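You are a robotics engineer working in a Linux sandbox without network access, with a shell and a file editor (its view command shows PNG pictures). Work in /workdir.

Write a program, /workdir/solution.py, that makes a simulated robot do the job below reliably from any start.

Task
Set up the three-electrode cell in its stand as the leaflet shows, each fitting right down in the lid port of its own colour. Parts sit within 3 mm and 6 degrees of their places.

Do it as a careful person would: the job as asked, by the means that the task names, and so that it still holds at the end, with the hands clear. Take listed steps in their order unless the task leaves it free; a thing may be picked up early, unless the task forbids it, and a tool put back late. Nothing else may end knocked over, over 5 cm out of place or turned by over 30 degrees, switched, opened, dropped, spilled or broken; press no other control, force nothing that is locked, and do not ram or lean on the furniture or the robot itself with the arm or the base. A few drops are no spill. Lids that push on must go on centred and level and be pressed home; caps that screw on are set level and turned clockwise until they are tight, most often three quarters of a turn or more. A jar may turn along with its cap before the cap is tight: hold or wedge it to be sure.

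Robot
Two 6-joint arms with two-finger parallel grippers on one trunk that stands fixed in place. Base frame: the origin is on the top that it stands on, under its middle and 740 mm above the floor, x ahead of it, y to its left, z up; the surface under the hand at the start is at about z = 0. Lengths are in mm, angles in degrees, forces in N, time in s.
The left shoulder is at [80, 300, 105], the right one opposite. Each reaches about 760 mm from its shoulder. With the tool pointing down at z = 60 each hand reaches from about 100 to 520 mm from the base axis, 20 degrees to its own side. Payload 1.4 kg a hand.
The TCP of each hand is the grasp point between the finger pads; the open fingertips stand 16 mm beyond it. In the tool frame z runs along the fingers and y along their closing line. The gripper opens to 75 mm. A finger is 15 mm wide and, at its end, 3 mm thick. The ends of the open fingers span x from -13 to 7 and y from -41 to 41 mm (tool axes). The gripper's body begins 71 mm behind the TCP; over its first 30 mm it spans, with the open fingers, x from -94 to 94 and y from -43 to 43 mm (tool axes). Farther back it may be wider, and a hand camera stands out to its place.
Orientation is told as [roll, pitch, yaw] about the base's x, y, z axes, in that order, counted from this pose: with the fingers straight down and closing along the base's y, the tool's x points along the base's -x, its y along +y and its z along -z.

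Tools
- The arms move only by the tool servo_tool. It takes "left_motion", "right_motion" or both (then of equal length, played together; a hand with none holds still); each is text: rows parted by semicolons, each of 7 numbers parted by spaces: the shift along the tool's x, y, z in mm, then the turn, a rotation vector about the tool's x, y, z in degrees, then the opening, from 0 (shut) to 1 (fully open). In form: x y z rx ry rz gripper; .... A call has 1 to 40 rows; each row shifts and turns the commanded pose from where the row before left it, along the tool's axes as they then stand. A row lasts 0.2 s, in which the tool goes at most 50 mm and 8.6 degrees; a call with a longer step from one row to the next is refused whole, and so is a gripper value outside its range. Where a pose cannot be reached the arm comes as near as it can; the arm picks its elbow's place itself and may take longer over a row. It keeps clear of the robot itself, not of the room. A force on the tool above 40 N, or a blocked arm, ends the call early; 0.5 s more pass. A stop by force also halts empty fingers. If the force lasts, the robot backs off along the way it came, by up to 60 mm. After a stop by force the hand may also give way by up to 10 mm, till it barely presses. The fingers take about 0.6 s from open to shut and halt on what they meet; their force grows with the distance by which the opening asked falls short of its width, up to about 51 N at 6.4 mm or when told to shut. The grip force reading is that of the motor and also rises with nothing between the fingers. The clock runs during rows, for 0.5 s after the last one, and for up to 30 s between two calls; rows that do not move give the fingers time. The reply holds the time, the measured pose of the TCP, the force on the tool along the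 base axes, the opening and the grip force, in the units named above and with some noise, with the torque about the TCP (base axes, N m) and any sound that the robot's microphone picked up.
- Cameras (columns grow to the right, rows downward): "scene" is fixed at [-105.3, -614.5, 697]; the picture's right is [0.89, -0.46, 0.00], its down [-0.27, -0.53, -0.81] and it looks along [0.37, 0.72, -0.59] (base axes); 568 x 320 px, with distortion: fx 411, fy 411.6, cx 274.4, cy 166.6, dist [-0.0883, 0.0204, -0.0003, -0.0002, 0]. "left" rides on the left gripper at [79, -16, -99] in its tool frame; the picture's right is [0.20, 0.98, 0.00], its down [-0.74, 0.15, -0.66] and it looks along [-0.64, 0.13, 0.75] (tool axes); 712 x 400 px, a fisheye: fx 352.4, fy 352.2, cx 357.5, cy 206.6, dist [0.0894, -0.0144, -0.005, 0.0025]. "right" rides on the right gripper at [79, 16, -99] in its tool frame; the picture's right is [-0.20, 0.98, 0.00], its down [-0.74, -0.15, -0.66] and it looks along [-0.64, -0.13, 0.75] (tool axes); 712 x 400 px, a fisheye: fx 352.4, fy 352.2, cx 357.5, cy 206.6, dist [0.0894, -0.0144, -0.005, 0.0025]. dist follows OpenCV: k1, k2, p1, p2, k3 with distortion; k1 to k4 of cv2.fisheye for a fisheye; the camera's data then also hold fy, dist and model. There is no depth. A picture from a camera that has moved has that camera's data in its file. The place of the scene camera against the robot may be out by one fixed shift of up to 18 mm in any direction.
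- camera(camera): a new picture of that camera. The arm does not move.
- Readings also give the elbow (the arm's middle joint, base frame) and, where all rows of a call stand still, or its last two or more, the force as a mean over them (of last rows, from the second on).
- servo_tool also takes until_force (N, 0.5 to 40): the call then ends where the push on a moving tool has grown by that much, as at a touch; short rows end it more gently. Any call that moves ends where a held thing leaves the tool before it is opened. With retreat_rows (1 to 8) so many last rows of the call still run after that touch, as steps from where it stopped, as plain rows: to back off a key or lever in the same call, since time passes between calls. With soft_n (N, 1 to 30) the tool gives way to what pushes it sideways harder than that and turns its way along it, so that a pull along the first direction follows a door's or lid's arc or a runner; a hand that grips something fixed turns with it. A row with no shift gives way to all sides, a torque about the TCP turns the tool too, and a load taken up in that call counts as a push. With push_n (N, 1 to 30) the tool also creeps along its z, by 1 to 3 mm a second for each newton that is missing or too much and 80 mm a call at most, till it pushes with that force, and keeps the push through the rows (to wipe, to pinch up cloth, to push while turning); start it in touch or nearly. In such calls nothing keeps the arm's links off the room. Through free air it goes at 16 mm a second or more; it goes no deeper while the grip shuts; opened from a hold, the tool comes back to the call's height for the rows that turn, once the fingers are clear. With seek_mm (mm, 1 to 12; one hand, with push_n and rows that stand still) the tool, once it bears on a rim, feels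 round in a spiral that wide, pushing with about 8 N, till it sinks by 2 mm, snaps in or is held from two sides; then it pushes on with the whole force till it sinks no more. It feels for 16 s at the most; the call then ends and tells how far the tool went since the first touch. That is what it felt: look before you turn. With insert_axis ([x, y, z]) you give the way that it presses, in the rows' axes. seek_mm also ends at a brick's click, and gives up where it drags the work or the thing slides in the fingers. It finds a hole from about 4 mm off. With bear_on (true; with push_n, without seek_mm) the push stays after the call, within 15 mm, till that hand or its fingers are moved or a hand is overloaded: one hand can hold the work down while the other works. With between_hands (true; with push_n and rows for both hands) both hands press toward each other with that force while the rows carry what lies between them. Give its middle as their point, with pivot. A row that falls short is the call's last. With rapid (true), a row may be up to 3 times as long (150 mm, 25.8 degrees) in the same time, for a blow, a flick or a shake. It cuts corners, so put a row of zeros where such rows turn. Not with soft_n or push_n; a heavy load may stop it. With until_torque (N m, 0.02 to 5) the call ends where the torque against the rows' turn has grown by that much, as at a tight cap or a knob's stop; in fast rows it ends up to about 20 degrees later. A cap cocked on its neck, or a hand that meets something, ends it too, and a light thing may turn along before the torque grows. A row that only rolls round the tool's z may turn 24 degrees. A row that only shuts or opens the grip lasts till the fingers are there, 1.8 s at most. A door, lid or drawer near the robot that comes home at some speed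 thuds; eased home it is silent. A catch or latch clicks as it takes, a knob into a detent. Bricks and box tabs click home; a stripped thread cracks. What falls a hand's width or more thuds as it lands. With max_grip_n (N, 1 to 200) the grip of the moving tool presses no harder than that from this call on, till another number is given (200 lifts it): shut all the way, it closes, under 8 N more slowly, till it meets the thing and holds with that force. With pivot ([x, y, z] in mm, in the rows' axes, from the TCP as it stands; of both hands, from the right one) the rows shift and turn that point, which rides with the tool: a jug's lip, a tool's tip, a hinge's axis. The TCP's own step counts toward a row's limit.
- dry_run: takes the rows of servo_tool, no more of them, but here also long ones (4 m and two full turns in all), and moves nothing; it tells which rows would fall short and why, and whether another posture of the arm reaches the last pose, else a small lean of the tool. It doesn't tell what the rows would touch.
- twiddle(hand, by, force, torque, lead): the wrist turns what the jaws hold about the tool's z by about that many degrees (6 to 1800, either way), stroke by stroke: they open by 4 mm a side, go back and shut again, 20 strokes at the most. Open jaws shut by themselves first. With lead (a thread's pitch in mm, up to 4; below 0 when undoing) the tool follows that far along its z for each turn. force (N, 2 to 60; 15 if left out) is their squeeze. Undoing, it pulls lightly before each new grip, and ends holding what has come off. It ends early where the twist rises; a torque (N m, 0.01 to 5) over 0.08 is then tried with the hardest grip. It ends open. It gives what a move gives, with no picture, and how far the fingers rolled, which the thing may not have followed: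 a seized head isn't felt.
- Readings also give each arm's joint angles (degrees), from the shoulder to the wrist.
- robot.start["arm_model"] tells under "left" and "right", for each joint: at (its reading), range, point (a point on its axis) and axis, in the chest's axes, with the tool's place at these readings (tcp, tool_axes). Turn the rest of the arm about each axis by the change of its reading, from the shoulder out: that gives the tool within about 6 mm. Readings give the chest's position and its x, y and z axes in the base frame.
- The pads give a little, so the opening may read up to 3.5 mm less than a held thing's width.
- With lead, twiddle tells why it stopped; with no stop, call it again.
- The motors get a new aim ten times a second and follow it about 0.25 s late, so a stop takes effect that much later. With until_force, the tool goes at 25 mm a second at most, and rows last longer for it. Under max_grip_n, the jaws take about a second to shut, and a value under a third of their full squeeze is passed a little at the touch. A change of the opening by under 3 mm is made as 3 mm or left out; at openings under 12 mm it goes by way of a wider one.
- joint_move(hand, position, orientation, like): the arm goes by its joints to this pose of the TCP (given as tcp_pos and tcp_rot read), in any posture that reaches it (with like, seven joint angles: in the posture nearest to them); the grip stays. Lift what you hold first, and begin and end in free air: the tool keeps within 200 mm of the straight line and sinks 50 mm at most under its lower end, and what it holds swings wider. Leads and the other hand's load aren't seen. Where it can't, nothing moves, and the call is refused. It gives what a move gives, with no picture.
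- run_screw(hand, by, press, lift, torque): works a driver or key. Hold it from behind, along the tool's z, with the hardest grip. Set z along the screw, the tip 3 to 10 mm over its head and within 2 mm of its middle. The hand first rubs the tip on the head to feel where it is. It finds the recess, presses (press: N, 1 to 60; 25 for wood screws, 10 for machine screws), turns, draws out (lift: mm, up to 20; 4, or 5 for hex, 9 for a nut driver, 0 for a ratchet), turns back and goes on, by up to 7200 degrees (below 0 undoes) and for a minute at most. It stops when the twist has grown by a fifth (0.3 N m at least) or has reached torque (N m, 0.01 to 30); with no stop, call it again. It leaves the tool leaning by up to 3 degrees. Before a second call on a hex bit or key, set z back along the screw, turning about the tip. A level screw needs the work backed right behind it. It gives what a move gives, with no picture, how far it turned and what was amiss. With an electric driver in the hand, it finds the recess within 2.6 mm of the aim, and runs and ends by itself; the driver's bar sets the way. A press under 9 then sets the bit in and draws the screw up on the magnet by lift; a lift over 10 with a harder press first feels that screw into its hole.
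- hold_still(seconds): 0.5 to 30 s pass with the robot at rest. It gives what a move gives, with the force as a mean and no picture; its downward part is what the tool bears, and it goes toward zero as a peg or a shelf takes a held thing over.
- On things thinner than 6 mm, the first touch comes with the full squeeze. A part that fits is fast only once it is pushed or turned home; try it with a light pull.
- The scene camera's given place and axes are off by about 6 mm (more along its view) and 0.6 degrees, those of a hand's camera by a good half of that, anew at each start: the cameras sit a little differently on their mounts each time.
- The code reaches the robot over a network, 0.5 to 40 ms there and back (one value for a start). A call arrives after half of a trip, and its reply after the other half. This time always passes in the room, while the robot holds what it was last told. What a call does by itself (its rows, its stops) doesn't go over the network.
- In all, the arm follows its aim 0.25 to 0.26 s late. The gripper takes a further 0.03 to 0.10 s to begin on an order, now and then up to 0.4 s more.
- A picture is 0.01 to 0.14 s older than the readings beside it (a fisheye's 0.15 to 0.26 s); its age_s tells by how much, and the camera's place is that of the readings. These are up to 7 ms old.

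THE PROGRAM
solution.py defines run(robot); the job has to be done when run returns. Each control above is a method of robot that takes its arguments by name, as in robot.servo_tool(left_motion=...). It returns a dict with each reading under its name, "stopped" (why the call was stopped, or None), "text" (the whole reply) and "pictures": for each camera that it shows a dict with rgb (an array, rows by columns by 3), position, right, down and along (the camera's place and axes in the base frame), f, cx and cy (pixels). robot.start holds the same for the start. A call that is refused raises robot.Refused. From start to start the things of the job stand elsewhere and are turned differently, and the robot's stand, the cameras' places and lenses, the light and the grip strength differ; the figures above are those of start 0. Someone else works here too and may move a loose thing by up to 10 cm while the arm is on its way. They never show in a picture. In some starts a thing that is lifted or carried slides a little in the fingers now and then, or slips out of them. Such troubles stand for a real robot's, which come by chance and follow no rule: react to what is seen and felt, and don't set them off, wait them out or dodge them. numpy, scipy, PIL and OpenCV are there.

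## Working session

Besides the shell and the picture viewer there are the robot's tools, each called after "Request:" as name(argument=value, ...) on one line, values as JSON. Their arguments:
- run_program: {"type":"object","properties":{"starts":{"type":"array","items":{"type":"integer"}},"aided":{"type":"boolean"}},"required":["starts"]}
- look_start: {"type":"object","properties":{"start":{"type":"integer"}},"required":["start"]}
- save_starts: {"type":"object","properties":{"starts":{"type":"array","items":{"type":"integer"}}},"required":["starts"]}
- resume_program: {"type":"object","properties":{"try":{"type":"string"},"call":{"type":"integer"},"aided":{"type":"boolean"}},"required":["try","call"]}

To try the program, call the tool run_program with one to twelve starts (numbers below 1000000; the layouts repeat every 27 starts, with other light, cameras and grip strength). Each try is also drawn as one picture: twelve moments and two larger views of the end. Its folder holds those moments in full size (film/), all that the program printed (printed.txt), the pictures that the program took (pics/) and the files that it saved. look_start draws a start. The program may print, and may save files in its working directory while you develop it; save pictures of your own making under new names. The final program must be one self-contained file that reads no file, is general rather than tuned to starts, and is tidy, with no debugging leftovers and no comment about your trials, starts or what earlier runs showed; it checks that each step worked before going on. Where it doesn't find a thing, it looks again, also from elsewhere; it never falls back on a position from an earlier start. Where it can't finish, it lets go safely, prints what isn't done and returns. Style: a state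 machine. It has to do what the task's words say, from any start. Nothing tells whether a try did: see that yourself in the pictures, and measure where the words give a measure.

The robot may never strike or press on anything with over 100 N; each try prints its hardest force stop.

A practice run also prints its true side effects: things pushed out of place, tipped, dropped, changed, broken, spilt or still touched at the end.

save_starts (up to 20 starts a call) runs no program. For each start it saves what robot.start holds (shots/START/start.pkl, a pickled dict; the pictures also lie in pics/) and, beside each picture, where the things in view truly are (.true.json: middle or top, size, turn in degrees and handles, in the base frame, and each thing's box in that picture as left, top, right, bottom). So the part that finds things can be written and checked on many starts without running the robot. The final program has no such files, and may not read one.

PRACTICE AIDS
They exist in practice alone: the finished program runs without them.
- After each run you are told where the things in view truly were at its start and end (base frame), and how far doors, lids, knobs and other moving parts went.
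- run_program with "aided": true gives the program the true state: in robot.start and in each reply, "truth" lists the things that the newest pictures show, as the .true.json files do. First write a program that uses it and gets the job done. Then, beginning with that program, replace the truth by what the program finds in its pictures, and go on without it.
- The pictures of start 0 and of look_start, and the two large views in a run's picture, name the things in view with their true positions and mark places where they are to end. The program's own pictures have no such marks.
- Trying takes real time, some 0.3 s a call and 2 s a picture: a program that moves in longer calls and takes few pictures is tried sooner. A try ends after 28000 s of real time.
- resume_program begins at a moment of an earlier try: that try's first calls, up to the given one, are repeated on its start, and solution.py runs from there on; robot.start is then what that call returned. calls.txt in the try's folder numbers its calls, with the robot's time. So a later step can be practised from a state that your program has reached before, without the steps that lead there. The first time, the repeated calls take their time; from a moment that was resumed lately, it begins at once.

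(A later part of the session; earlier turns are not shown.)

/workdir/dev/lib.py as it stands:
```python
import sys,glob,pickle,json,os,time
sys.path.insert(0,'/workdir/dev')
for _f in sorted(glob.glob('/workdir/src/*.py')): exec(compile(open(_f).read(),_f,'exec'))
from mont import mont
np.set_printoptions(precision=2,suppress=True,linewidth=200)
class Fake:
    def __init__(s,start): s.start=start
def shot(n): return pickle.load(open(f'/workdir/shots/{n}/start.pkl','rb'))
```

```bash
cd /workdir; cat src/50_fit.py src/55_model.py
```

```text
# ---------------------------------------------------------------- fitting a shape to a picture

def trace(view, M, E):
    """Edge samples in the picture: pixels, outward normals, and how the pixels move with a small pose after M."""
    X = apply(M, E[:, :3])
    uv = view.lens.pixel(X)
    J = np.stack([(view.lens.pixel(X + 0.01 * axis) - uv) / 0.01 for axis in M[:3, :3].T], -1)
    along, out = (np.einsum("nij,nj->ni", J, E[:, k:k + 3]) for k in (3, 6))
    normal = unit(along[:, ::-1] * [1, -1])
    normal *= np.where((normal * out).sum(1) < 0, -1, 1)[:, None]
    return uv, normal, np.concatenate([J, np.cross(E[:, None, :3], J)], -1)


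def find_edges(view, uv, normal, looks, reach):
    """Along each normal, the offset and strength of the likeliest edge within reach pixels."""
    s = np.arange(-np.ceil(reach.max()) - 2, np.ceil(reach.max()) + 2.1, 0.5)
    along = normal[:, ::-1] * [1, -1]
    cut = 0
    for k in (-1.4, 0, 1.4):
        at = (uv[:, None] + s[:, None] * normal[:, None] + k * along[:, None]).astype(np.float32)
        cut = cut + cv2.remap(view.image, at[..., 0], at[..., 1], cv2.INTER_CUBIC, borderMode=cv2.BORDER_REPLICATE) / 3
    level = np.einsum("nsc,nc->ns", cut, MIX[looks])
    strength = np.where(np.isin(looks, (LINE, WIRE))[:, None], level[:, 3:-3] - (level[:, :-6] + level[:, 6:]) / 2, level[:, 2:-4] - level[:, 4:-2])
    strength = np.where((looks == ANY)[:, None], norm(cut[:, 2:-4] - cut[:, 4:-2]) / 1.7, strength)
    before, here, after = strength[:, :-2], strength[:, 1:-1], strength[:, 2:]
    s = s[4:-4] / reach[:, None]
    merit = np.where((here >= before) & (here > after) & (np.abs(s) <= 1), np.minimum(here, 25) * np.exp(-s * s), 0)
    at = np.arange(len(uv)), merit.argmax(1)
    a, b, c = before[at], here[at], after[at]
    return s[at] * reach + 0.25 * (a - c) / np.minimum(a - 2 * b + c, -1e-6), np.where(merit[at] > 0, b, 0)


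def root(S):
    values, vectors = np.linalg.eigh((S + S.T) / 2)
    return vectors * np.sqrt(np.maximum(values, 1e-14))


def rough_fit(view, M, E, spread):
    """The small pose after M, within the covariance spread, that best lays the samples on edges of their look."""
    E = E[~np.isin(E[:, 9], (LINE, WIRE))]
    E = E[::len(E) // 120 + 1]
    uv, normal, J = trace(view, M, E)
    L, looks = root(spread), E[:, 9].astype(int)
    moves = (J @ L).reshape(-1, 6) / np.sqrt(len(E))
    _, sizes, ways = np.linalg.svd(moves, full_matrices=False)
    weight = (normal[:, :, None] * -MIX[looks][:, None]).reshape(-1, 6).astype(np.float32)
    typical = np.where(looks == GLASS, 8, 25)
    best, width = np.zeros((1, 6)), np.full(6, 1.3)
    for blur in (6, 3, 3, 1.5, 1.5, 1):
        if blur > 1.5 and sizes[0] * width[0] < blur:
            continue
        n = 2500 if len(best) == 1 and sizes[0] > 4 else 700
        z = np.vstack([best, best[RNG.integers(0, len(best), n)] + RNG.normal(0, 1, (n, 6)) * width @ ways])
        at = np.clip(np.rint(uv + np.einsum("nij,kj->kni", J @ L, z)).astype(int), 0, view.lens.size - 1)
        slope = np.einsum("kni,ni->kn", view.slope(blur).reshape(-1, 6)[at[..., 1] * view.lens.size[0] + at[..., 0]], weight)
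        score = np.tanh(np.where(looks == ANY, np.abs(slope), slope) / typical).mean(1) - 0.004 * (z * z).sum(1)
        best = z[np.argsort(-score)[:12]]
        width = np.minimum(0.6, 0.45 * blur / (sizes + 1e-9))
    return L @ best[0]


class Fit:
    """A shape's pose in the camera's frame, fitted to the edges from a guess with the covariance spread.

    support is the share of the samples in sight that lie on an edge; information and pull give the cost
    of a further small pose d as d.information.d / 2 - pull.d, from the edges alone.
    """

    def __init__(self, view, shape, guess, spread, in_sight=None):
        self.view, self.shape, self.in_sight = view, shape, in_sight
        self.M, self.support, self.surprise = guess, 0.0, np.inf
        E = self.samples()
        self.count = len(E)
        if (~np.isin(E[:, 9], (LINE, WIRE))).sum() < 12:
            return
        d = rough_fit(view, guess, E, spread)
        prior = np.eye(6 + len(MIX)) / 0.25 ** 2
        prior[:6, :6] = np.linalg.inv(spread + np.diag([1e-4] * 3 + [1e-9] * 3))
        for reach in (4, 3, 2.5, 2, 1.5):
            self.M = guess @ small(d)
            if reach in (4, 2.5):
                E = self.samples()
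            if len(E) < 12:
                return
            uv, normal, J = trace(view, self.M, E)
            looks = E[:, 9].astype(int)
            offset, strength = find_edges(view, uv, normal, looks, np.full(len(E), reach))
            # Blur makes all edges of one look seem a little swollen or shrunk; that is fitted along with the pose.
            J = np.c_[np.einsum("ni,nij->nj", normal, J), np.eye(len(MIX))[looks]]
            step, far = np.zeros(len(prior)), np.r_[d, np.zeros(len(MIX))]
            variance = 0.25 ** 2 + (2.0 / (strength + 1e-3)) ** 2
            for _ in range(3):
                miss = offset - J @ step
                weight = (strength > 2) / variance / (1 + miss ** 2 / (variance + (0.25 * reach) ** 2)) ** 2
                weight *= min(1, 50 / len(E))
                A = J.T @ (J * weight[:, None])
                step += np.linalg.solve(A + prior, J.T @ (weight * miss) - prior @ (far + step))
            d = unsmall(small(d) @ small(step[:6]))
        self.M, miss = guess @ small(d), offset - J @ step
        self.information = A[:6, :6] - A[:6, 6:] @ np.linalg.solve(A[6:, 6:] + prior[6:, 6:], A[6:, :6])
        self.pull = J[:, :6].T @ (weight * miss)
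        self.good = (np.abs(miss) < 0.9) & (strength > np.where(np.isin(looks, (GLASS, LINE, WIRE)), 3, 6))
        self.support = self.good.mean()
        self.surprise = d @ prior[:6, :6] @ d
        self.E, self.found, self.normal, self.weight, self.miss, self.strength = E, uv + offset[:, None] * normal, normal, weight, miss, strength #DEV

    def samples(self):
        E, shows = self.shape.edges(inv(self.M)[:3, 3])
        X = apply(self.M, E[:, :3])
        facing = shows.sum()
        shows &= self.view.lens.usable(self.view.lens.pixel(X))
        if self.in_sight:
            shows[shows] = self.in_sight(X[shows])
        self.share = shows.sum() / max(facing, 1)
        self.index = np.flatnonzero(shows) #DEV
        return E[shows]


def likeness(view):
    """For each look, how much each pixel has of it, from 0 to 1."""
    def ramp(v, none, full):
        return np.clip((v - none) / (full - none), 0, 1)

    r, g, b = np.log((cv2.GaussianBlur(view.rgb, (0, 0), 0.7) + 4) / (TABLE + 4)).transpose(2, 0, 1)
    bright = (r + g + b) / 3
    maps = {RED: ramp(r - g, 0.4, 0.75), GREEN: ramp(np.minimum(g - b, g - r + 0.15), 0.16, 0.32),
            BLUE: ramp(np.minimum(b - g, b - r - 0.05), 0.06, 0.22), YELLOW: ramp(np.minimum(g - b, r - b - 0.2), 0.25, 0.5),
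            DARK: ramp(bright, 0.05, -0.25) * ramp(b - r, 0, -0.1),
            BARE: ramp(g - b, 0.06, 0.025) * ramp(b - r, -0.2, -0.1) * ramp(b - g, 0.16, 0.08) * ramp(bright, -0.9, -0.6)}
    plain = 1 - np.max([maps[look] for look in (RED, GREEN, BLUE, YELLOW)], 0)
    maps[LIGHT] = plain * ramp(bright, 0.1, 0.35) * ramp(b - r, -0.03, -0.13)
    maps[METAL] = plain * ramp(b - r, -0.08, -0.18) * ramp(bright, -0.5, -0.2)
    maps[GLASS] = plain * ramp(g - b, 0.015, 0.06) * ramp(bright, -0.3, -0.1) * ramp(bright, 0.5, 0.3) * ramp(b - r, -0.32, -0.22)
    return {look: np.where(view.lens.hidden, UNSEEN, m).astype(np.float32) for look, m in maps.items()}


UNSEEN = 0.15


def candidates(view, eye, spots, yaws, low, high, step):
    """Upright poses on the table between two corners where the spots have their looks, as (score, pose), best first."""
    if view.maps is None:
        view.maps = likeness(view)
    rim = int(max(norm(np.array(points)[:, :2]).max() for _, points in spots) / step) + 2
    size = ((np.array(high) - low) / step).astype(int) + 1
    grid = low + step * np.mgrid[-rim:size[0] + rim, -rim:size[1] + rim].transpose(1, 2, 0)
    planes = {}
    for look, z in {(look, p[2]) for look, points in spots for p in points}:
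        uv = view.lens.pixel(apply(inv(eye), np.dstack([grid, np.full(grid.shape[:2], z)]))).astype(np.float32)
        planes[look, z] = cv2.remap(view.maps[look], uv, None, cv2.INTER_LINEAR, borderValue=UNSEEN)
    best, best_yaw = np.zeros(size, np.float32), np.zeros(size)
    for yaw in yaws:
        score = 1
        for look, points in spots:
            cells = np.rint(apply(turn(2, yaw * RAD), points)[:, :2] / step).astype(int) + rim
            hits = sum(planes[look, p[2]][i:i + size[0], j:j + size[1]] for p, (i, j) in zip(points, cells))
            score = score * (hits / len(points) + 0.03)
        best_yaw[score > best] = yaw * RAD
        best = np.maximum(best, score)
    peaks = np.argwhere((best == cv2.dilate(best, np.ones((11, 11)))) & (best > 0.25 ** len(spots)))
    peaks = sorted(map(tuple, peaks), key=lambda k: -best[k])[:5]
    return [(best[k] ** (1 / len(spots)), upright(*(low + step * np.array(k)), 0, best_yaw[k])) for k in peaks]


# ---------------------------------------------------------------- where everything is

class Thing:
    """A part of the job. Its pose is kept relative to its parent: the table (None), another thing or an arm."""

    def __init__(self, name, slot):
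        self.name, self.shape, self.slot = name, SHAPES[name], slot
        self.parent, self.local = None, None
        self.lost = True

    def root(self):
        """The thing at the bottom of the pile that this one belongs to."""
        return self.parent.root() if isinstance(self.parent, Thing) else self

    def placed(self):
        return not self.lost and not self.root().lost


class Model:
    """A Kalman filter over the errors of both arms and the poses of all things."""

    def __init__(self, arms):
        n = len(ERROR_MEAN)
        self.arms = arms
        self.things = {name: Thing(name, slice(2 * n + 6 * k, 2 * n + 6 * k + 6)) for k, name in enumerate(SHAPES)}
        self.x = np.r_[ERROR_MEAN, ERROR_MEAN, np.zeros(6 * len(SHAPES))]
        self.P = np.diag(np.r_[ERROR_SIGMA, ERROR_SIGMA, np.zeros(6 * len(SHAPES))] ** 2)
        self.last = {arm: arm.q for arm in arms}
        for k, arm in enumerate(arms):
            arm.slot = slice(k * n, k * n + n)
            arm.error = self.x[arm.slot]
            self.update(lambda x: self.pose(arm, x), arm.tcp, np.diag([3.5 ** -2] * 3 + [0] * 3))

    def pose(self, node, x=None):
        x = self.x if x is None else x
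        if node is None:
            return np.eye(4)
        if isinstance(node, Arm):
            return node.true_frames(node.q, x[..., node.slot])[-1]
        return self.pose(node.parent, x) @ node.local @ small(x[..., node.slot])

    def eye(self, arm, x=None):
        return self.pose(arm, x) @ arm.lens_seat(None if x is None else x[..., arm.slot])

    def linearise(self, predict, M, x):
        d = unsmall(inv(M) @ predict(x + np.vstack([0 * x, 1e-5 * np.eye(len(x))])))
        return d[0], (d[1:] - d[0]).T / 1e-5

    def expect(self, predict):
        """A pose that follows from the state, and its covariance."""
        M = predict(self.x)
        H = self.linearise(predict, M, self.x)[1]
        return M, H @ self.P @ H.T

    def update(self, predict, M, information, pull=np.zeros(6)):
        """Takes in that the pose predict(state) was measured as M."""
        damp = np.linalg.inv(np.eye(6) + information * (0.08 * UNITS) ** 2)
        information, pull, x = damp @ information, damp @ pull, self.x
        for _ in range(3):
            d, H = self.linearise(predict, M, x)
            gain = self.P @ H.T @ np.linalg.inv(np.eye(6) + information @ H @ self.P @ H.T)
            x = self.x + gain @ (pull - information @ (d + H @ (self.x - x)))
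        self.x[:] = x
        self.P -= gain @ information @ H @ self.P
        self.P = (self.P + self.P.T) / 2

    def age(self):
        """Lets the unexplained rest of each arm's error fade with the way that the arm has come."""
        for arm in self.arms:
            if self.last[arm] is not arm.q:
                keep = np.exp(-(effort(arm.q - self.last[arm]) / RAD + 2) / 45)
                k = arm.slot.start + np.r_[REST, STRAY]
                self.x[k] *= keep
                self.P[k] *= keep
                self.P[:, k] *= keep
                self.P[k, k] += (1 - keep ** 2) * ERROR_SIGMA[np.r_[REST, STRAY]] ** 2
                self.last[arm] = arm.q

    def put(self, thing, parent, local, spread):
        """Forgets all about a thing's pose and starts from this one."""
        thing.parent, thing.local, thing.lost = parent, local, False
        self.x[thing.slot] = self.P[thing.slot] = self.P[:, thing.slot] = 0
        self.loosen(thing, spread)

    def loosen(self, thing, spread):
        self.P[thing.slot, thing.slot] += spread

    def slack(self, thing):
        """How far a thing may slide unnoticed on the table, in its seat or in the fingers."""
        if isinstance(thing.parent, Arm):
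            return spread_about(inv(thing.local), np.array([2, 0.2, 3, 0.4, 5, 0.4])) + doubt(0, 0, 2, 0, 0, 2)
        return NUDGED if thing.parent is None else doubt(0.4, 0.4, 0.2, 1, 1, 4)

    def children(self, parent):
        return [name for name, thing in self.things.items() if thing.parent is parent and not thing.lost]

    def blocks(self, things):
        """Blocks (x, y, yaw, half length, half width, rounding, top) around those things that stand somewhere."""
        blocks = []
        for thing in things:
            if thing.local is not None and thing.root().local is not None and thing.root().parent is None:
                M = self.pose(thing)
                for y, a, b, r, top in thing.shape.blocks:
                    x, y, z = apply(M, [(0, y, top)])[0]
                    blocks.append((x, y, yaw_of(M), a, b, r, z))
        return blocks

    def save(self):
        return self.x.copy(), self.P.copy(), [(t, t.parent, t.local, t.lost) for t in self.things.values()]

    def restore(self, saved):
        self.x[:], self.P[:] = saved[:2]
        for thing, *state in saved[2]:
            thing.parent, thing.local, thing.lost = state
```

```bash
cd /workdir; cat src/60_eyes.py src/70_plan.py
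```

```text
# ---------------------------------------------------------------- looking

def doubt(*sigma):
    """The covariance of a small pose with these deviations in mm and degrees."""
    return np.diag(np.square(sigma * UNITS))


ON_TABLE = doubt(100, 100, 0.1, 0.03, 0.03, 10)
IN_HOLE = doubt(0.3, 0.3, 0.15, 0.5, 0.5, 0.01)
NUDGED = doubt(4, 4, 0, 0, 0, 4)
BLUR = doubt(0.25, 0.25, 0.25, 0.1, 0.1, 0.1)
BENCH = np.array([[0, -680], [680, 680]])
FOUND = dict(stand=0.6, lid=0.45, cell=0.55, rack=0.6, leaflet=0.7)
SUPPORT = dict(stand=0.55, lid=0.6, cell=0.45, black=0.7, yellow=0.45, red=0.6, blue=0.5, green=0.65)


class Eyes:
    """Takes pictures and keeps the model up to date with what they show."""

    def __init__(self, robot, model):
        self.robot, self.model, self.things = robot, model, model.things
        self.label = 0.0
        self.spots = np.mgrid[60:620:40, -640:641:40, 20:21].reshape(3, -1).T.astype(float)
        self.unseen = {name: np.ones(len(self.spots)) for name in FOUND}
        for arm in model.arms:
            self.seat_camera(View(robot.start["pictures"][arm.side], arm, fingers=True))

    def seat_camera(self, view):
        """Finds where the camera sits on the hand from the fingers that it sees."""
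        def fingers(x):
            return inv(view.arm.lens_seat(x[..., view.arm.slot]))

        fit = Fit(view, fingers_shape(view.arm.width), *self.model.expect(fingers))
        if fit.support > 0.6:
            self.model.update(fingers, fit.M, fit.information, fit.pull)

    def oriented(self, arm):
        """Whether the arm's camera knows which way is up."""
        spread = self.model.expect(lambda x: inv(self.model.eye(arm, x)))[1]
        return spread[3, 3] + spread[4, 4] < (1.3 * RAD) ** 2

    def look(self, arm):
        """Takes a picture. Returns, for the things that should show in it, whether they did."""
        self.model.age()
        view = View(self.robot.camera(camera=arm.side)["pictures"][arm.side], arm)
        seen = {}
        for name in ("stand", "lid", "rack", "cell", "leaflet", *PORTS):
            thing = self.things[name]
            if name not in ("stand", "lid") and not self.oriented(arm):
                break
            if name not in seen and not thing.lost:
                seen.update(self.track(view, thing))
            if name in FOUND and thing.parent is None and (thing.lost or seen.get(name) is False):
                seen.update(self.find(view, thing))
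        if self.oriented(arm):
            covered = view.lens.shows(self.model.eye(arm), self.spots, 35, 560)
            for weights in self.unseen.values():
                weights[covered] *= 0.15
        return seen

    def free_sight(self, arm, eye, points, but=None):
        """Which points are hidden from eye neither by a thing nor by an arm."""
        free = np.ones(len(points), bool)
        for other in self.things.values():
            if other is not but and not other.lost and other.placed():
                M = inv(self.model.pose(other))
                free &= ~other.shape.hides(apply(M, points), apply(M, [eye])[0], 0.3)
        for each in self.model.arms:
            in_hand = np.zeros((0, 4)) if each is arm else each.hand_balls(each.width)
            free &= ~behind_balls(points, eye, *each.balls(each.true_frames(each.q), in_hand))
        return free

    def fit(self, view, thing, M, spread):
        eye = self.model.eye(view.arm)
        fit = Fit(view, thing.shape, M, spread + BLUR, lambda X: self.free_sight(view.arm, eye[:3, 3], apply(eye, X), thing))
        fit.holds = fit.support > SUPPORT[thing.name] and fit.surprise < 30 and fit.share > 0.25
        return fit

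    def sighting(self, view, thing):
        return lambda x: inv(self.model.eye(view.arm, x)) @ self.model.pose(thing, x)

    def take_in(self, view, thing, fit):
        self.model.update(self.sighting(view, thing), fit.M, fit.information, fit.pull)
        if thing.name == "stand":
            self.read_label(view, fit.M)
        return {thing.name: True}

    def track(self, view, thing):
        """Looks for a thing where it should be, and if it is not there, as far off as it may have slid."""
        if thing.name == "leaflet" or not thing.placed():
            return {}
        if thing.name == "rack":
            seen = {}
            for name in sorted(self.model.children(thing), key=SUPPORT.get, reverse=True):
                seen.update(self.track(view, self.things[name]))
            return {**seen, "rack": sum(seen.values()) >= len(seen) / 2} if seen else {}
        M, spread = self.model.expect(self.sighting(view, thing))
        if norm(M[:3, 3]) > (800 if thing.name == "stand" else 480):
            return {}
        fit = self.fit(view, thing, M, spread)
        if not fit.holds and fit.share > 0.25:
            slack = self.model.slack(thing)
            fit = self.fit(view, thing, M, spread + slack)
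            if fit.holds:
                self.model.loosen(thing, slack)
        if fit.holds:
            return self.take_in(view, thing, fit)
        return {thing.name: False} if fit.share > 0.5 and fit.count >= 20 else {}

    def find(self, view, thing):
        """Looks for a thing that stands on the table: all over it, or around the place that it has left."""
        model, name, eye = self.model, thing.name, self.model.eye(view.arm)
        was = model.pose(thing) if thing.local is not None else None
        region = BENCH if thing.lost else was[:2, 3] + [[-140], [140]]
        spots = thing.shape.spots + [(LOOKS[n], [(SLOTS[n], 0, RACK_TOP + k * HEAD_TOP[n]) for k in (0.3, 0.6, 0.85)])
                                     for n in model.children(thing) if name == "rack"]
        for score, W in candidates(view, eye, spots, thing.shape.yaws, *region, 8 if name == "leaflet" else 3):
            if score < FOUND[name] or self.crowded(thing, W):
                continue
            if name == "stand" and was is not None and abs(wrap(yaw_of(W) - yaw_of(was))) > np.pi / 2:
                W = W @ turn(2, np.pi)
            if name in SUPPORT:
                fit = self.fit_afresh(view, thing, W)
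                if fit.holds:
                    if thing.lost or not self.agrees(view, thing, fit):
                        self.model.put(thing, None, W, ON_TABLE)
                    return self.take_in(view, thing, fit)
                continue
            saved = model.save()
            model.put(thing, None, W, doubt(5, 5, 0.1, 0.03, 0.03, 2.5))
            seen = {name: True} if name == "leaflet" else self.track(view, thing)
            if seen.get(name):
                return seen
            model.restore(saved)
        return {}

    def fit_afresh(self, view, thing, W):
        """Fits a thing that was spotted at W: its bearing is known then, its distance and lean hardly."""
        M, spread = self.model.expect(lambda x: inv(self.model.eye(view.arm, x)) @ W)
        sight = unit(inv(M)[:3, 3])
        bearing = np.zeros((6, 6))
        bearing[:3, :3] = (np.eye(3) - np.outer(sight, sight)) / 4 ** 2
        spread = np.linalg.inv(np.linalg.inv(spread + ON_TABLE) + bearing)
        fit = self.fit(view, thing, M, spread)
        fit = self.fit(view, thing, fit.M, spread / 4) if fit.support > 0.25 and fit.surprise < 30 else fit
        fit.holds &= fit.share > 0.5 and fit.count > 60
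        return fit

    def agrees(self, view, thing, fit):
        M, spread = self.model.expect(self.sighting(view, thing))
        d = unsmall(inv(M) @ fit.M)
        return d @ np.linalg.solve(np.eye(6) + fit.information @ (spread + BLUR), fit.information @ d) < 25

    def crowded(self, thing, W):
        """Whether another known thing already stands at W."""
        blocks = self.model.blocks([t for t in self.things.values() if t.root() is not thing and t.name != "leaflet"])
        return thing.name != "leaflet" and block_gaps(blocks, W[:3, 3]) < 15

    def read_label(self, view, M):
        """Weighs up whether the stand's label is on the long side towards its -y (above 0) or on the other."""
        eye = inv(M)[:3, 3]
        side = np.sign(eye[1])
        points = np.array([(x, 55 * side, z) for x in np.r_[-30:31:2, -62:-44:2, 46:63:2] for z in (7, 8.5, 10)])
        uv, pose = view.lens.pixel(apply(M, points)), self.model.pose(self.things["stand"])
        tall = norm(uv[0] - uv[2]) / 3
        if abs(eye[1]) > 120 and tall > 0.45 and view.lens.usable(uv).all():
            if self.free_sight(view.arm, apply(pose, [eye])[0], apply(pose, points), self.things["stand"]).all():
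                level = cv2.remap(view.rgb, uv[None].astype(np.float32), None, cv2.INTER_LINEAR)[0].mean(1)
                lettering = level[:93].mean() - level[93:].mean()
                self.label -= side * tall * np.clip(lettering - 8, -8, 8)


def behind_balls(points, eye, centres, radii):
    way = points - eye
    t = np.clip(way @ (centres - eye).T / (way * way).sum(1)[:, None], 0, 1)
    return (norm(eye + t[..., None] * way[:, None] - centres) < radii).any(1)


# ---------------------------------------------------------------- choosing grips and viewpoints

class Part:
    """How a part is handled: what it goes into, where, and how deep; the height on its axis at which it is gripped, how
    far beyond the TCP that is, its width there, the jaws' opening and force, and the tilt of the hand that suits it."""

    def __init__(self, parent, seat, depth, height, beyond, width, opening, force, tilt):
        self.parent, self.seat, self.depth, self.height, self.beyond = parent, shift(seat), depth, height, beyond
        self.width, self.opening, self.force, self.tilt = width, opening, force, tilt

    def in_hand(self, tilt):
        return shift([-1, 0, self.beyond]) @ inv(hand_pose([0, 0, self.height], 0, tilt))


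PARTS = dict(cell=Part("stand", (0, 0, 15.3), 19.7, 46, 0, 57, OPEN, 25, 22),
             lid=Part("cell", (0, 0, 60.6), 9.4, 15, 8, 59, OPEN, 35, 22),
             black=Part("lid", (*PORTS["black"], LID_TOP), SHAFT["black"], 9.5, 10, 12, 24, 40, 25),
             **{name: Part("lid", (*PORTS[name], LID_TOP), SHAFT[name], HEAD_TOP[name] - 8, 8, 12, 24, 40, 30)
                for name in list(PORTS)[1:]})
STAND_OFF = 50


def tip_of(name):
    """The middle of the end of a part that goes in first, in the part's frame."""
    return np.array([0, 0, -SHAFT.get(name, 0)], float)


def balls_of(name):
    if name in PORTS:
        top = HEAD_TOP[name]
        return np.array([(0, 0, z, 3) for z in np.arange(3 - SHAFT[name], top + 6, 6)] + [(0, 0, z, 6) for z in (6, top - 6)], float)
    _, _, _, r, top = SHAPES[name].blocks[0]
    points = np.vstack([circle(r - 6, z, 10) for z in np.linspace(6, top - 6, 3 if top > 30 else 2)])
    return np.c_[points, np.full(len(points), 6)]


class Planner:
    """Works out free postures and ways from the model."""

    def __init__(self, robot, model, eyes):
        self.robot, self.model, self.eyes, self.things = robot, model, eyes, model.things
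        self.areas = []

    def open_up(self, a, b):
        """Lets the hands go low between two places."""
        (x, y), way = (a[:2] + b[:2]) / 2, b[:2] - a[:2]
        self.areas = [(x, y, np.arctan2(way[1], way[0]), norm(way) / 2, 0, 190, 999)]

    def body(self, arm, width=None, load=None):
        """The balls that ride with an arm's tool, with those of the thing it holds or of a load (name, pose)."""
        balls = [arm.hand_balls(arm.width if width is None else width)]
        held = [(n, inv(arm.hand()) @ self.model.pose(self.things[n])) for n in self.model.children(arm)]
        for name, M in held if load is None else load:
            b = balls_of(name)
            balls.append(np.c_[apply(M, b[:, :3]), b[:, 3]])
        return np.vstack(balls)

    def room(self, arm, body=None, others=None, but=None, under=None):
        """The room around an arm, with the other arm in the given postures, without the thing but, and with some
        leeway over the thing under."""
        blocks = self.model.blocks([t for t in self.things.values() if t is not but and t is not under])
        blocks += [(*b[:6], b[6] - 6) for b in self.model.blocks([under] if under else [])]
        if self.things["leaflet"].local is None:
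            blocks.append((740, 0, 0, 300, 900, 0, 300))
        balls = [np.c_[arm.other.balls(arm.other.true_frames(q), self.body(arm.other))]
                 for q in ([arm.other.q] if others is None else others)]
        return Room(arm, blocks, np.vstack([np.zeros((0, 4))] + balls), self.body(arm) if body is None else body, self.areas)

    def rate(self, arm, name, hands, in_hand, under):
        """How good each of the hand's poses is for taking a part out of its place or putting it there, and how far
        above it the part is clear."""
        part, thing = PARTS[name], self.things[name]
        rises = part.depth + np.array([RUN_UP + 8, 45, 65, 85, 105])
        ups = np.r_[0, part.depth / 2, rises]
        poses = np.concatenate([hands[:, None] @ shift(np.outer([-STAND_OFF, -25, -10], UP)),
                                shift(np.outer(ups, UP)) @ hands[:, None]], 1)
        merit, rise = np.full(len(hands), -np.inf), np.zeros(len(hands))
        ok = arm.spare(arm.ik(poses[:, :6])).min(1) > -3
        q = arm.solve(poses[ok])
        spare = np.minimum.accumulate(arm.spare(q), 1)
        ok[ok], q, spare = spare[:, 5] > 2, q[spare[:, 5] > 2], spare[spare[:, 5] > 2]
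        if ok.any():
            empty = self.room(arm, self.body(arm, part.opening, []), [], thing, under)
            laden = self.room(arm, self.body(arm, part.width, [(name, in_hand)]), [], thing)
            gap = empty.clearance(q[:, :5].reshape(-1, 6)).reshape(-1, 5).min(1)
            clear = np.where(spare[:, 5:] > 2, laden.clearance(q[:, 5:].reshape(-1, 6)).reshape(len(q), -1), -99)
            top = np.argmax(np.minimum(clear, 22), 1)
            k = np.arange(len(q))
            gap = np.minimum(gap, np.minimum.accumulate(clear, 1)[k, top] + 3)
            ease = 0.3 * np.minimum(spare[k, 5 + top], 12) - np.abs(q[:, 3, 4:]) @ [0.04, 0.02] / RAD
            merit[ok] = np.where(gap > 1.5, np.minimum(gap, 10) + 0.6 * np.minimum(clear[k, top], 22) + ease, -np.inf)
            rise[ok] = rises[top]
        return merit, rise

    def grip(self, name, seat):
        """The best arm for a part, the part's pose in its hand, and how far to lift it."""
        part, thing, best = PARTS[name], self.things[name], (-np.inf,)
        W, yaws = self.model.pose(thing), turn(2, np.arange(0, 360, 8) * RAD)
        for arm in self.model.arms:
            for tilt in (14, 22, 30, 38, 46, 54, 62):
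                holds = part.in_hand(tilt * RAD) @ inv(yaws)
                put, _ = self.rate(arm, name, seat @ inv(holds), holds[0], self.things[part.parent])
                if np.isfinite(put.max()):
                    take, rise = self.rate(arm, name, W @ inv(holds), holds[0], thing.parent)
                    merit = take + (put if name == "lid" else put.max()) - 0.12 * abs(tilt - part.tilt)
                    k = np.argmax(merit)
                    best = max(best, (merit[k], arm, holds[k], rise[k]), key=lambda option: option[0])
        if not np.isfinite(best[0]):
            raise Trouble("no hand can carry the %s to its place" % name)
        return best[1:]

    def setting(self, arm, name, seat):
        """The best way to turn a held part over its seat, and from how far above to come."""
        yaws = turn(2, np.arange(0, 1 if name == "lid" else 360, 6) * RAD)
        hold = inv(arm.hand()) @ self.model.pose(self.things[name])
        merit, rise = self.rate(arm, name, seat @ yaws @ inv(hold), hold, self.things[PARTS[name].parent])
        if not np.isfinite(merit.max()):
            raise Trouble("the %s cannot be brought to its place as it is held" % name)
        return yaws[np.argmax(merit)], rise[np.argmax(merit)]

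    def viewpoints(self, arm, room, targets, distance, elevation):
        """Random free postures in which the camera is aimed near one of the targets, with the camera's poses."""
        n = 6000
        target = targets[RNG.integers(0, len(targets), n)]
        away = target - arm.base
        eye = (shift(target) @ turn(2, np.arctan2(away[:, 1], away[:, 0]) + RNG.normal(0, 55 * RAD, n))
               @ turn(1, (90 + RNG.uniform(*elevation, n)) * RAD) @ shift(np.outer(-RNG.uniform(*distance, n), UP))
               @ turn(2, (90 + RNG.uniform(-130, 130, n)) * RAD)
               @ turn(0, RNG.uniform(-22, 22, n) * RAD) @ turn(1, RNG.uniform(-38, 38, n) * RAD))
        hands = eye @ inv(arm.lens_seat())
        q = arm.solve(hands[arm.spare(arm.ik(hands)) > 0][:900])
        q = q[arm.spare(q) > 4]
        q = q[room.clearance(q) > 28]
        return q, arm.hand(q) @ arm.lens_seat()

    def lens(self, arm):
        return Lens(self.robot.start["pictures"][arm.side], arm)

    def overviews(self, arm, weights):
        """Postures for looking over the table, best first, with how much of the weighted places each one shows."""
        spots = self.eyes.spots
        targets = spots[RNG.choice(len(spots), 200, p=weights / weights.sum())]
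        q, eyes = self.viewpoints(arm, self.room(arm), targets, (260, 480), (35, 85))
        worth = self.lens(arm).shows(eyes, spots, 35, 520) @ weights / (1 + effort(q - arm.q) / 6)
        return [(worth[k], q[k]) for k in np.argsort(-worth)[:5]]

    def closeups(self, arm, room, points, spread, but=None):
        """Postures, best first, that show the points and do most to pin down a place that has the covariance spread."""
        q, eyes = self.viewpoints(arm, room, points.mean(0)[None], (130, 400), (15, 50))
        shown = self.lens(arm).shows(eyes, points, 20, 480).all(1)
        q, eyes = q[shown], eyes[shown, :3, 3]
        sight = points[0] - eyes
        across = np.eye(3) - unit(sight)[:, :, None] * unit(sight)[:, None]
        after = np.linalg.inv(np.linalg.inv(spread) + across / (0.0013 * norm(sight)[:, None, None]) ** 2)
        cost = np.sqrt(after[:, 0, 0] + after[:, 1, 1]) + 0.0015 * norm(sight) + 0.08 * effort(q - arm.q)
        best = np.argsort(cost)[:60]
        hidden = [1 - self.eyes.free_sight(arm, eyes[k], points, but).mean() for k in best]
        return q[best[np.argsort(cost[best] + 3 * np.array(hidden))][:5]]
```

```bash
cd /workdir; cat src/80_job.py; cat dev/plantest.py dev/replay.py dev/replay2.py
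```

```text
# ---------------------------------------------------------------- the job

def note(*words): #DEV
    print(*words) #DEV


class Job:
    """The state machine. Each state is a method that returns the next one; Trouble leads to recover."""

    def __init__(self, robot):
        self.robot = robot
        left, right = self.arms = Arm(robot, "left"), Arm(robot, "right")
        left.other, right.other = right, left
        self.model = Model(self.arms)
        self.things = self.model.things
        self.eyes = Eyes(robot, self.model)
        self.plan = Planner(robot, self.model, self.eyes)
        for name, x in SLOTS.items():
            self.model.put(self.things[name], self.things["rack"], shift([x, 0, RACK_TOP]), IN_HOLE)
        self.todo, self.setbacks = list(PARTS), 0
        self.name = self.arm = self.hold = self.rise = self.twist = None

    def run(self):
        state = self.survey
        while state:
            note("--", state.__name__, self.name) #DEV
            try:
                state = state()
            except Trouble as trouble:
                print("Setback: %s." % trouble)
                state = self.recover

    # ---- helpers

    @property
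    def thing(self):
        return self.things[self.name]

    @property
    def part(self):
        return PARTS[self.name]

    def seat(self, name, x=None):
        """The pose in which a part belongs. The lid's black port is on the side of the stand's label."""
        part = PARTS[name]
        flip = np.pi if name == "lid" and self.eyes.label < 0 else 0
        return self.model.pose(self.things[part.parent], x) @ part.seat @ turn(2, flip)

    def in_hand(self):
        return inv(self.arm.hand()) @ self.model.pose(self.thing)

    def offset(self, name):
        """Where a part's tip is from where it belongs, in the axes of its seat, and the covariance of that."""
        def tip(x):
            M = inv(self.seat(name, x)) @ self.model.pose(self.things[name], x)
            return shift(apply(M, [tip_of(name)])[..., 0, :] - tip_of(name))

        M, spread = self.model.expect(tip)
        return M[:3, 3], spread[:3, :3]

    def lean(self, name):
        return lean_of(inv(self.seat(name)) @ self.model.pose(self.things[name])) / RAD

    def travel(self, arm, q, level=None):
        """Takes an arm to a posture by a free way, first clearing the other arm out of it if need be."""
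        if arm.spare(q) < 0:
            raise Trouble("the %s arm cannot reach there" % arm.side)
        if not self.model.children(arm.other):
            path = self.plan.room(arm, others=[]).route(arm.q, q, level)
            self.give_way(arm.other, path[::max(1, len(path) // 6)][::-1], q)
        path = self.plan.room(arm).route(arm.q, q, level)
        if not arm.follow(path, 200 if level is None else 120):
            raise Trouble("the %s arm was stopped on its way" % arm.side)

    def give_way(self, arm, *postures):
        """Moves an idle arm aside if it is near the other arm in one of these postures."""
        room = self.plan.room(arm, others=np.vstack(postures))
        if room.apart(arm.q[None])[0] < 35:
            rests = np.array([self.rest(arm, side * RAD) for side in (0, 25, 50, 75)])
            goal = rests[np.argmax(np.minimum(room.clearance(rests), 25) + np.minimum(room.apart(rests), 60))]
            if not arm.follow(self.plan.room(arm).route(arm.q, goal), 200):
                raise Trouble("the %s arm was stopped on its way" % arm.side)

    @staticmethod
    def rest(arm, outward, radius=200, tilt=20):
        """A folded posture high over the table, turned outward from straight ahead."""
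        yaw = -arm.mirror * outward
        return arm.ik(hand_pose(arm.base + [radius * np.cos(yaw), radius * np.sin(yaw), 215], yaw, tilt * RAD))

    def visit(self, arm, postures):
        """Takes an arm to the first of the postures that it has a free way to."""
        for q in postures:
            try:
                path = self.plan.room(arm).route(arm.q, q)
            except Trouble:
                continue
            return arm.follow(path, 200)
        return False

    def search(self, names):
        """Looks over the table from ever new places until the named things are found."""
        for _ in range(14):
            missing = [name for name in names if self.things[name].lost]
            blind = [arm for arm in self.arms if not self.eyes.oriented(arm)]
            if not missing and not blind:
                return
            weights = sum(self.eyes.unseen[name] for name in missing or ["stand"])
            arms = [arm for arm in self.arms if not self.model.children(arm)]
            if blind and not self.things["stand"].lost:
                arms = blind[:1]
                weights = 1.0 * (norm(self.eyes.spots - self.model.pose(self.things["stand"])[:3, 3]) < 90)
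            options = {arm: self.plan.overviews(arm, weights) for arm in arms}
            arm = max(arms, key=lambda a: options[a][0][0] if options[a] else -1)
            self.visit(arm, [q for _, q in options[arm]])
            self.eyes.look(arm)
        missing = [name for name in names if self.things[name].lost and name != "leaflet"]
        if missing:
            raise Trouble("the %s is not to be found" % " and the ".join(missing))

    def lose(self, thing):
        """Marks a thing on the table as gone from its place, so that it is sought, first of all near there."""
        thing.lost = True
        self.eyes.unseen[thing.name][:] = 0.1 + (norm(self.eyes.spots - self.model.pose(thing)[:3, 3]) < 140)
        raise Trouble("the %s is not where it was" % thing.name)

    def watch(self, postures, again=False):
        """Has the idle arm look at the part and its seat from where that tells most, keeping clear of the working
        arm in the postures. With again, it looks from where it is."""
        watcher, seat = self.arm.other, self.seat(self.name)
        if not again:
            mouth = tip_of(self.name) + [0, 0, self.part.depth]
            points = apply(seat, np.vstack([mouth + [0, 0, 4], circle(32, mouth[2], 4), [[0, 0, self.part.depth + z] for z in (5, 25)]]))
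            R = seat[:3, :3]
            spread = np.linalg.inv(np.linalg.inv(R @ self.offset(self.name)[1] @ R.T) + np.eye(3) / 2 ** 2)
            room = self.plan.room(watcher, others=postures)
            self.visit(watcher, self.plan.closeups(watcher, room, points, spread, self.thing))
        return self.eyes.look(watcher)

    def over_seat(self, height):
        """The tool's pose that holds the part upright and so high above its seat."""
        return self.seat(self.name) @ shift([0, 0, height]) @ self.twist @ inv(self.in_hand())

    def holding(self):
        return abs(self.arm.width - self.part.width + 1) < 4

    # ---- states

    def survey(self):
        """Folds both arms up and finds the stand, the parts and the leaflet."""
        for arm in self.arms:
            arm.opening = 0
            outward = -arm.mirror * arm.q[0]
            arm.follow(np.vstack([np.linspace(arm.q, self.rest(arm, outward, 300), 20),
                                  np.linspace(self.rest(arm, outward, 300), self.rest(arm, outward), 20)]), 150)
        for outward in (-40, 10):
            for arm in self.arms:
                if any(self.things[name].lost for name in FOUND) or not self.eyes.oriented(arm):
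                    self.visit(arm, [self.rest(arm, outward * RAD, 190, 16)])
                    self.eyes.look(arm)
        self.search(FOUND)
        return self.choose

    def choose(self):
        """Takes up the next part and decides how to grip it."""
        if not self.todo:
            return self.finish
        self.name = self.todo[0]
        self.search({"stand", self.thing.root().name})
        self.plan.open_up(self.model.pose(self.thing)[:3, 3], self.seat(self.name)[:3, 3])
        self.arm, self.hold, self.rise = self.plan.grip(self.name, self.seat(self.name))
        note(self.arm.side, "tilt %.0f rise %.0f" % (180 - lean_of(self.hold) / RAD, self.rise)) #DEV
        return self.approach

    def approach(self):
        """Brings the open hand up to the part, checking from above and from close by that it is still there."""
        arm, was = self.arm, self.model.pose(self.thing)
        arm.opening = self.part.opening / OPEN
        for lifts in ((90, 70, 50, 30), (0,)):
            grip = self.model.pose(self.thing) @ inv(self.hold)
            postures = arm.solve(shift(np.outer(lifts, UP)) @ grip @ shift([0, 0, -STAND_OFF]))
            postures = postures[arm.spare(postures) > 1]
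            if len(postures):
                self.give_way(arm.other, arm.solve(np.array([grip, shift([0, 0, self.rise]) @ grip])))
                self.travel(arm, postures[0])
                seen = self.eyes.look(arm)
                moved = unsmall(inv(was) @ self.model.pose(self.thing)) / UNITS
                if norm(moved[:3]) > 12 or (self.name != "cell" and abs(moved[5]) > 8):
                    return self.choose
        if not seen.get(self.name):
            self.lose(self.thing.root())
        return self.grasp

    def grasp(self):
        """Slides the jaws round the part, centres them and shuts them."""
        arm, part = self.arm, self.part
        grip = self.model.pose(self.thing) @ inv(self.hold)
        point = apply(self.hold, [(0, 0, part.height)])
        arm.slide(grip, 45)
        for _ in range(4):
            miss = apply(inv(arm.hand()) @ grip, point)[0] - point[0]
            note("grip miss", miss.round(1)) #DEV
            if abs(miss[1]) < (0.7 if self.name in PORTS else 1.5) and norm(miss) < 1.8:
                break
            arm.stroke(grip, point[0], grip[:3, 2])
        hold = self.in_hand()
        arm.grip(0, part.force)
        note("width", arm.width, arm.reply[arm.side + "_grasp_force"]) #DEV
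        if not self.holding():
            raise Trouble("the jaws did not shut on the %s" % self.name)
        if self.thing.parent:
            self.model.loosen(self.thing.root(), doubt(0.7, 0.7, 0, 0, 0, 0.4))
        centre = shift([0, 0, part.height])
        askew = unsmall(hold @ inv(self.hold))
        hold = hold @ centre
        hold[1, 3], hold[:3, :3] = 0, (turn(1, askew[4]) @ self.hold)[:3, :3]
        pivot = shift(hold[:3, 3])
        hold = hold @ inv(centre)
        self.model.put(self.thing, arm, hold, spread_about(inv(hold) @ pivot, np.array([1.2, 0.25, 1.2, 0.5, 1.2, 0.5]))
                       + doubt(0, 0, 0, 0, 0, 2))
        return self.lift

    def lift(self):
        """Draws the part straight up and checks that it came along."""
        arm = self.arm
        here = arm.hand()
        out = self.part.depth + 8 if self.name in PORTS else 10
        arm.slide(shift([0, 0, out]) @ here, 30)
        note("force", arm.force, (arm.hand() - here)[:3, 3].round(1)) #DEV
        arm.slide(shift([0, 0, self.rise]) @ here, 60)
        if not self.holding():
            raise Trouble("the %s slipped out of the jaws" % self.name)
        self.eyes.look(arm)
        return self.carry

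    def carry(self):
        """Brings the part upright over its seat and checks there that both are as thought."""
        arm = self.arm
        self.search(["stand"])
        self.twist, self.rise = self.plan.setting(arm, self.name, self.seat(self.name))
        was, column = self.seat(self.name), arm.solve(np.array([self.over_seat(h) for h in (self.rise, self.part.depth, 0)]))
        self.give_way(arm.other, column)
        self.travel(arm, column[0], arm.hand())
        if not self.holding():
            raise Trouble("the %s slipped out of the jaws" % self.name)
        self.model.loosen(self.thing, self.model.slack(self.thing) / 10)
        seen = self.eyes.look(arm)
        seen.update({name: True for name, shown in self.watch(column).items() if shown})
        if not seen.get("stand") and not seen.get("lid" if self.name in PORTS else "stand"):
            self.lose(self.things["stand"])
        if norm((self.seat(self.name) - was)[:3, 3]) > 12:
            return self.carry
        return self.align

    def align(self):
        """Lowers the part to just over its seat and centres it there, seen from two sides."""
        arm, hover = self.arm, self.part.depth + 4
        arm.slide(self.over_seat(hover + 3), 40)
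        self.watch(None, again=True)
        for _ in range(2):
            offset, spread = self.offset(self.name)
            note("offset", offset.round(2), np.sqrt(np.diag(spread)).round(2), "lean %.1f" % self.lean(self.name)) #DEV
            if spread[0, 0] + spread[1, 1] < (0.45 if self.name in PORTS else 0.6) ** 2:
                break
            self.watch(arm.solve(np.array([self.over_seat(h) for h in (self.rise, self.part.depth, 0)])))
        for check in range(3):
            for _ in range(5):
                arm.stroke(self.over_seat(hover), apply(self.in_hand(), [tip_of(self.name)])[0], -UP)
                note("   stroke", self.offset(self.name)[0].round(2), "lean %.1f" % self.lean(self.name)) #DEV
                if norm(self.offset(self.name)[0][:2]) < 0.5:
                    break
            self.watch(None, again=True)
            offset, spread = self.offset(self.name)
            note("offset", offset.round(2), np.sqrt(np.diag(spread)).round(2), "lean %.1f" % self.lean(self.name)) #DEV
            if norm(offset[:2]) < 0.8 and self.lean(self.name) < 2:
                break
        return self.insert

    def insert(self):
        """Runs the part into its seat, checks that it has gone in, and lowers it all the way."""
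        arm, depth = self.arm, self.part.depth
        arm.stroke(self.over_seat(depth + 4), apply(self.in_hand(), [tip_of(self.name)])[0], -UP, 13)
        note("entered", self.offset(self.name)[0].round(2), arm.force) #DEV
        self.model.loosen(self.thing, self.model.slack(self.thing) / 4)
        self.watch(None, again=True)
        offset = self.offset(self.name)[0]
        note("seen", offset.round(2), "lean %.1f" % self.lean(self.name)) #DEV
        if offset[2] > depth - 4:
            raise Trouble("the %s did not go in" % self.name)
        for height in [h for h in (30, 8) if h < depth - 15] + [-2.5]:
            arm.slide(self.over_seat(height), 25)
            note("down", height, self.offset(self.name)[0].round(2), arm.force) #DEV
        return self.release

    def release(self):
        arm = self.arm
        arm.play(arm.commands(np.array([arm.q] * 2)))
        arm.grip(self.part.opening)
        parent = self.things[self.part.parent]
        self.model.put(self.thing, parent, inv(self.model.pose(parent)) @ self.seat(self.name), doubt(0.7, 0.7, 3, 1.5, 1.5, 4))
        arm.slide(arm.hand() @ shift([0, 0, -STAND_OFF]), 45)
        return self.check

    def check(self):
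        """Looks whether the part sits right down in its seat."""
        seen = [self.eyes.look(self.arm).get(self.name), self.watch(None, again=True).get(self.name)]
        offset, spread = self.offset(self.name)
        note("sits", seen, offset.round(2), np.sqrt(np.diag(spread)).round(2), "lean %.1f" % self.lean(self.name)) #DEV
        if not any(seen) or offset[2] > 2 or self.lean(self.name) > 4:
            raise Trouble("the %s does not sit right" % self.name)
        self.todo.remove(self.name)
        return self.choose

    def recover(self):
        return None

    def finish(self):
        for arm in self.arms:
            self.visit(arm, [self.rest(arm, side * RAD) for side in (25, 0, 50)])
        return None


def run(robot):
    Job(robot).run()
from replay import *
NAMES['leaflet']='leaflet'
def layout(n):
    T={}
    for k in (n,n+27):
      for c in ('scene','left','right'):
        f=f'/workdir/shots/{k}/pics/000_{c}.true.json'
        if os.path.exists(f):
            for t in json.load(open(f))['things']: T[NAMES.get(t['name'])]=t
    return T
if __name__=='__main__':
  for n in map(int,sys.argv[1:]):
    T=layout(n)
    if not all(k in T for k in ('stand','cell','lid','rack')): print(n,'incomplete'); continue
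    j=Job(Fake(shot(n if n!=14 else 41))); m=j.model; j.eyes.label=1
    for k in FOUND:
        if k in T: m.put(j.things[k],None,tpose(T[k])@shift([0,-96*(k=='leaflet'),0]),IN_HOLE)
    line=''; t0=time.time()
    for name in PARTS:
        th=j.things[name]; j.plan.open_up(m.pose(th)[:3,3],j.seat(name)[:3,3])
        try:
            arm,hold,rise=j.plan.grip(name,j.seat(name)); G=m.pose(th)@inv(hold); a=j.plan.rate(arm,name,G[None],hold,th.parent)[0][0]; q=arm.solve(G)
            m.put(th,arm,hold,IN_HOLE); tw,r2=j.plan.setting(arm,name,j.seat(name)); G=j.seat(name)@tw@inv(hold); b=j.plan.rate(arm,name,G[None],hold,j.things[PARTS[name].parent])[0][0]
            line+=' %s:%s%.0f %.0f/%.0f'%(name[:3],arm.side[0],180-lean_of(hold)/RAD,a,b)
        except Trouble as e: line+=' %s:FAIL'%name
        p=j.things[PARTS[name].parent]; m.put(th,p,inv(m.pose(p))@j.seat(name),IN_HOLE)
    print(n,line,'%.0fs'%(time.time()-t0))
from lib import *
NAMES={'cell stand':'stand','cell lid':'lid','glass cell':'cell','electrode holder':'rack','port stopper':'black','gas tube':'yellow','counter electrode':'red','reference electrode':'blue','working electrode':'green'}
def tpose(t): return upright(t['centre'][0],t['centre'][1],0,t['yaw']*RAD)
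sig=lambda *s:np.diag((np.array(s)*UNITS)**2)
def draw(v,M,E,good=None,s=2,im=None):
    if im is None: im=cv2.resize(v.rgb.clip(0,255).astype(np.uint8)[:,:,::-1],None,fx=s,fy=s,interpolation=cv2.INTER_CUBIC)
    for k,p in enumerate(v.lens.pixel(apply(M,E[:,:3]))): cv2.circle(im,tuple(((p*s+(s-1)/2)*16).astype(int)),14,(0,255,0) if good is not None and good[k] else (255,0,255),-1,cv2.LINE_AA,4)
    return im
def crop(v,im,M,c,w,h,s):
    return cv2.getRectSubPix(im,(w,h),tuple((v.lens.pixel(apply(M,[c]))[0]*s).astype(float)))[::-1,::-1].copy()
def replay(run,stop=999,verbose=False,skip=lambda k,e:False):
    start,log,T1=pickle.load(open(f'/workdir/runs/{run}/log.pkl','rb'))
    A={s:Arm(Fake(start),s) for s in ('left','right')}; m=Model(list(A.values())); obs=[]
    T={NAMES[t['name']]:t for t in start['truth'] if t['name'] in NAMES}; T={**{NAMES[n]:t for n,t in T1.items() if n in NAMES},**T}
    for n in ('stand','lid','cell','rack'): m.put(m.things[n],None,tpose(T[n]),sig(.5,.5,.1,.03,.03,.5))
    for n in SLOTS: m.put(m.things[n],m.things['rack'],shift([SLOTS[n],0,78]),sig(.4,.4,.2,.5,.5,.1))
    for s,a in A.items():
        v=View(start['pictures'][s],a,True); pr=lambda x:inv(a.lens_seat(x[...,a.slot])); F=Fit(v,fingers_shape(a.width),*m.expect(pr)); m.update(pr,F.M,F.information,F.pull)
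    for k,e in enumerate(log[:stop]):
        a=A[e['side']]; a.read(e['reply'])
        if skip(k,e): continue
        m.age(); v=View(e['pic'],a); line=''
        for n,t in m.things.items():
            if n in ('rack','leaflet'): continue
            pr=lambda x:inv(m.eye(a,x))@m.pose(t,x); M,S=m.expect(pr)
            if not v.usable(v.lens.pixel(M[:3,3]+M[:3,2]*20)) and n!='rack': continue
            C=m.eye(a)
            def sight(X,C=C,t=t):
                h=np.zeros(len(X),bool)
                for o in m.things.values():
                    if o is not t and not o.lost: B=inv(m.pose(o))@C; h|=o.shape.hides(apply(B,X),B[:3,3],0 if t.parent is o else 0.5)
                return ~h
            F=Fit(v,t.shape,M,S+sig(.3,.3,.3,.1,.1,.1),sight)
            if F.count<20: continue
            line+=' %s %.2f/%d/%.0f'%(n,F.support,F.count,F.surprise)
            if F.support>NEED.get(n,2) and F.surprise<40: m.update(pr,F.M,F.information,F.pull)
            obs.append(dict(k=k,n=n,v=v,M=m.expect(pr)[0],S=m.expect(pr)[1],F=F,sight=sight,tag=e['tag']))
        v.slopes={}
        if verbose: print(k,e['side'][0],line)
    return m,A,obs
NEED=dict(stand=0.55,lid=0.45,rack=0.45)
if __name__=='__main__':
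    m,A,obs=replay(sys.argv[1],int(sys.argv[2]),True,lambda k,e:e['reply'][e['side']+'_joint angles'][1]<-62)
    for a in A.values(): print(a.error/ERROR_UNITS)
from replay import *
run=sys.argv[1]; start,log,T1=pickle.load(open(f'/workdir/runs/{run}/log.pkl','rb'))
T={t['name']:t for t in start['truth']}; T={**T1,**T}; NAMES['leaflet']='leaflet'
class R(Fake):
    def camera(s,camera): return dict(pictures={camera:s.pic})
r=R(start); A={s:Arm(r,s) for s in ('left','right')}; m=Model(list(A.values())); eyes=Eyes(r,m)
for n in SLOTS: m.put(m.things[n],m.things['rack'],shift([SLOTS[n],0,78]),IN_HOLE)
for k,e in enumerate(log[:int(sys.argv[2])]):
    a=A[e['side']]; a.read(e['reply']); r.pic=e['pic']
    if a.spare(a.q)<-5: continue
    t0=time.time(); before={n:t.local for n,t in m.things.items()}; seen=eyes.look(a)
    print(k,e['side'][0],'%.1fs'%(time.time()-t0),' '.join(n[:3]+'-+'[int(v)] for n,v in seen.items()),'lab %.0f'%eyes.label,*['NEW %s %s'%(n,np.round(m.pose(t)[:2,3])) for n,t in m.things.items() if t.local is not before[n]])
for tn,t in T.items():
    if tn in NAMES and NAMES[tn] in FOUND and m.things[NAMES[tn]].local is not None:
        P=m.pose(m.things[NAMES[tn]]); print(NAMES[tn],np.round(P[:2,3]),round(yaw_of(P)/RAD),t['centre'][:2],t['yaw'],T1[tn]['centre'][:2])
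```

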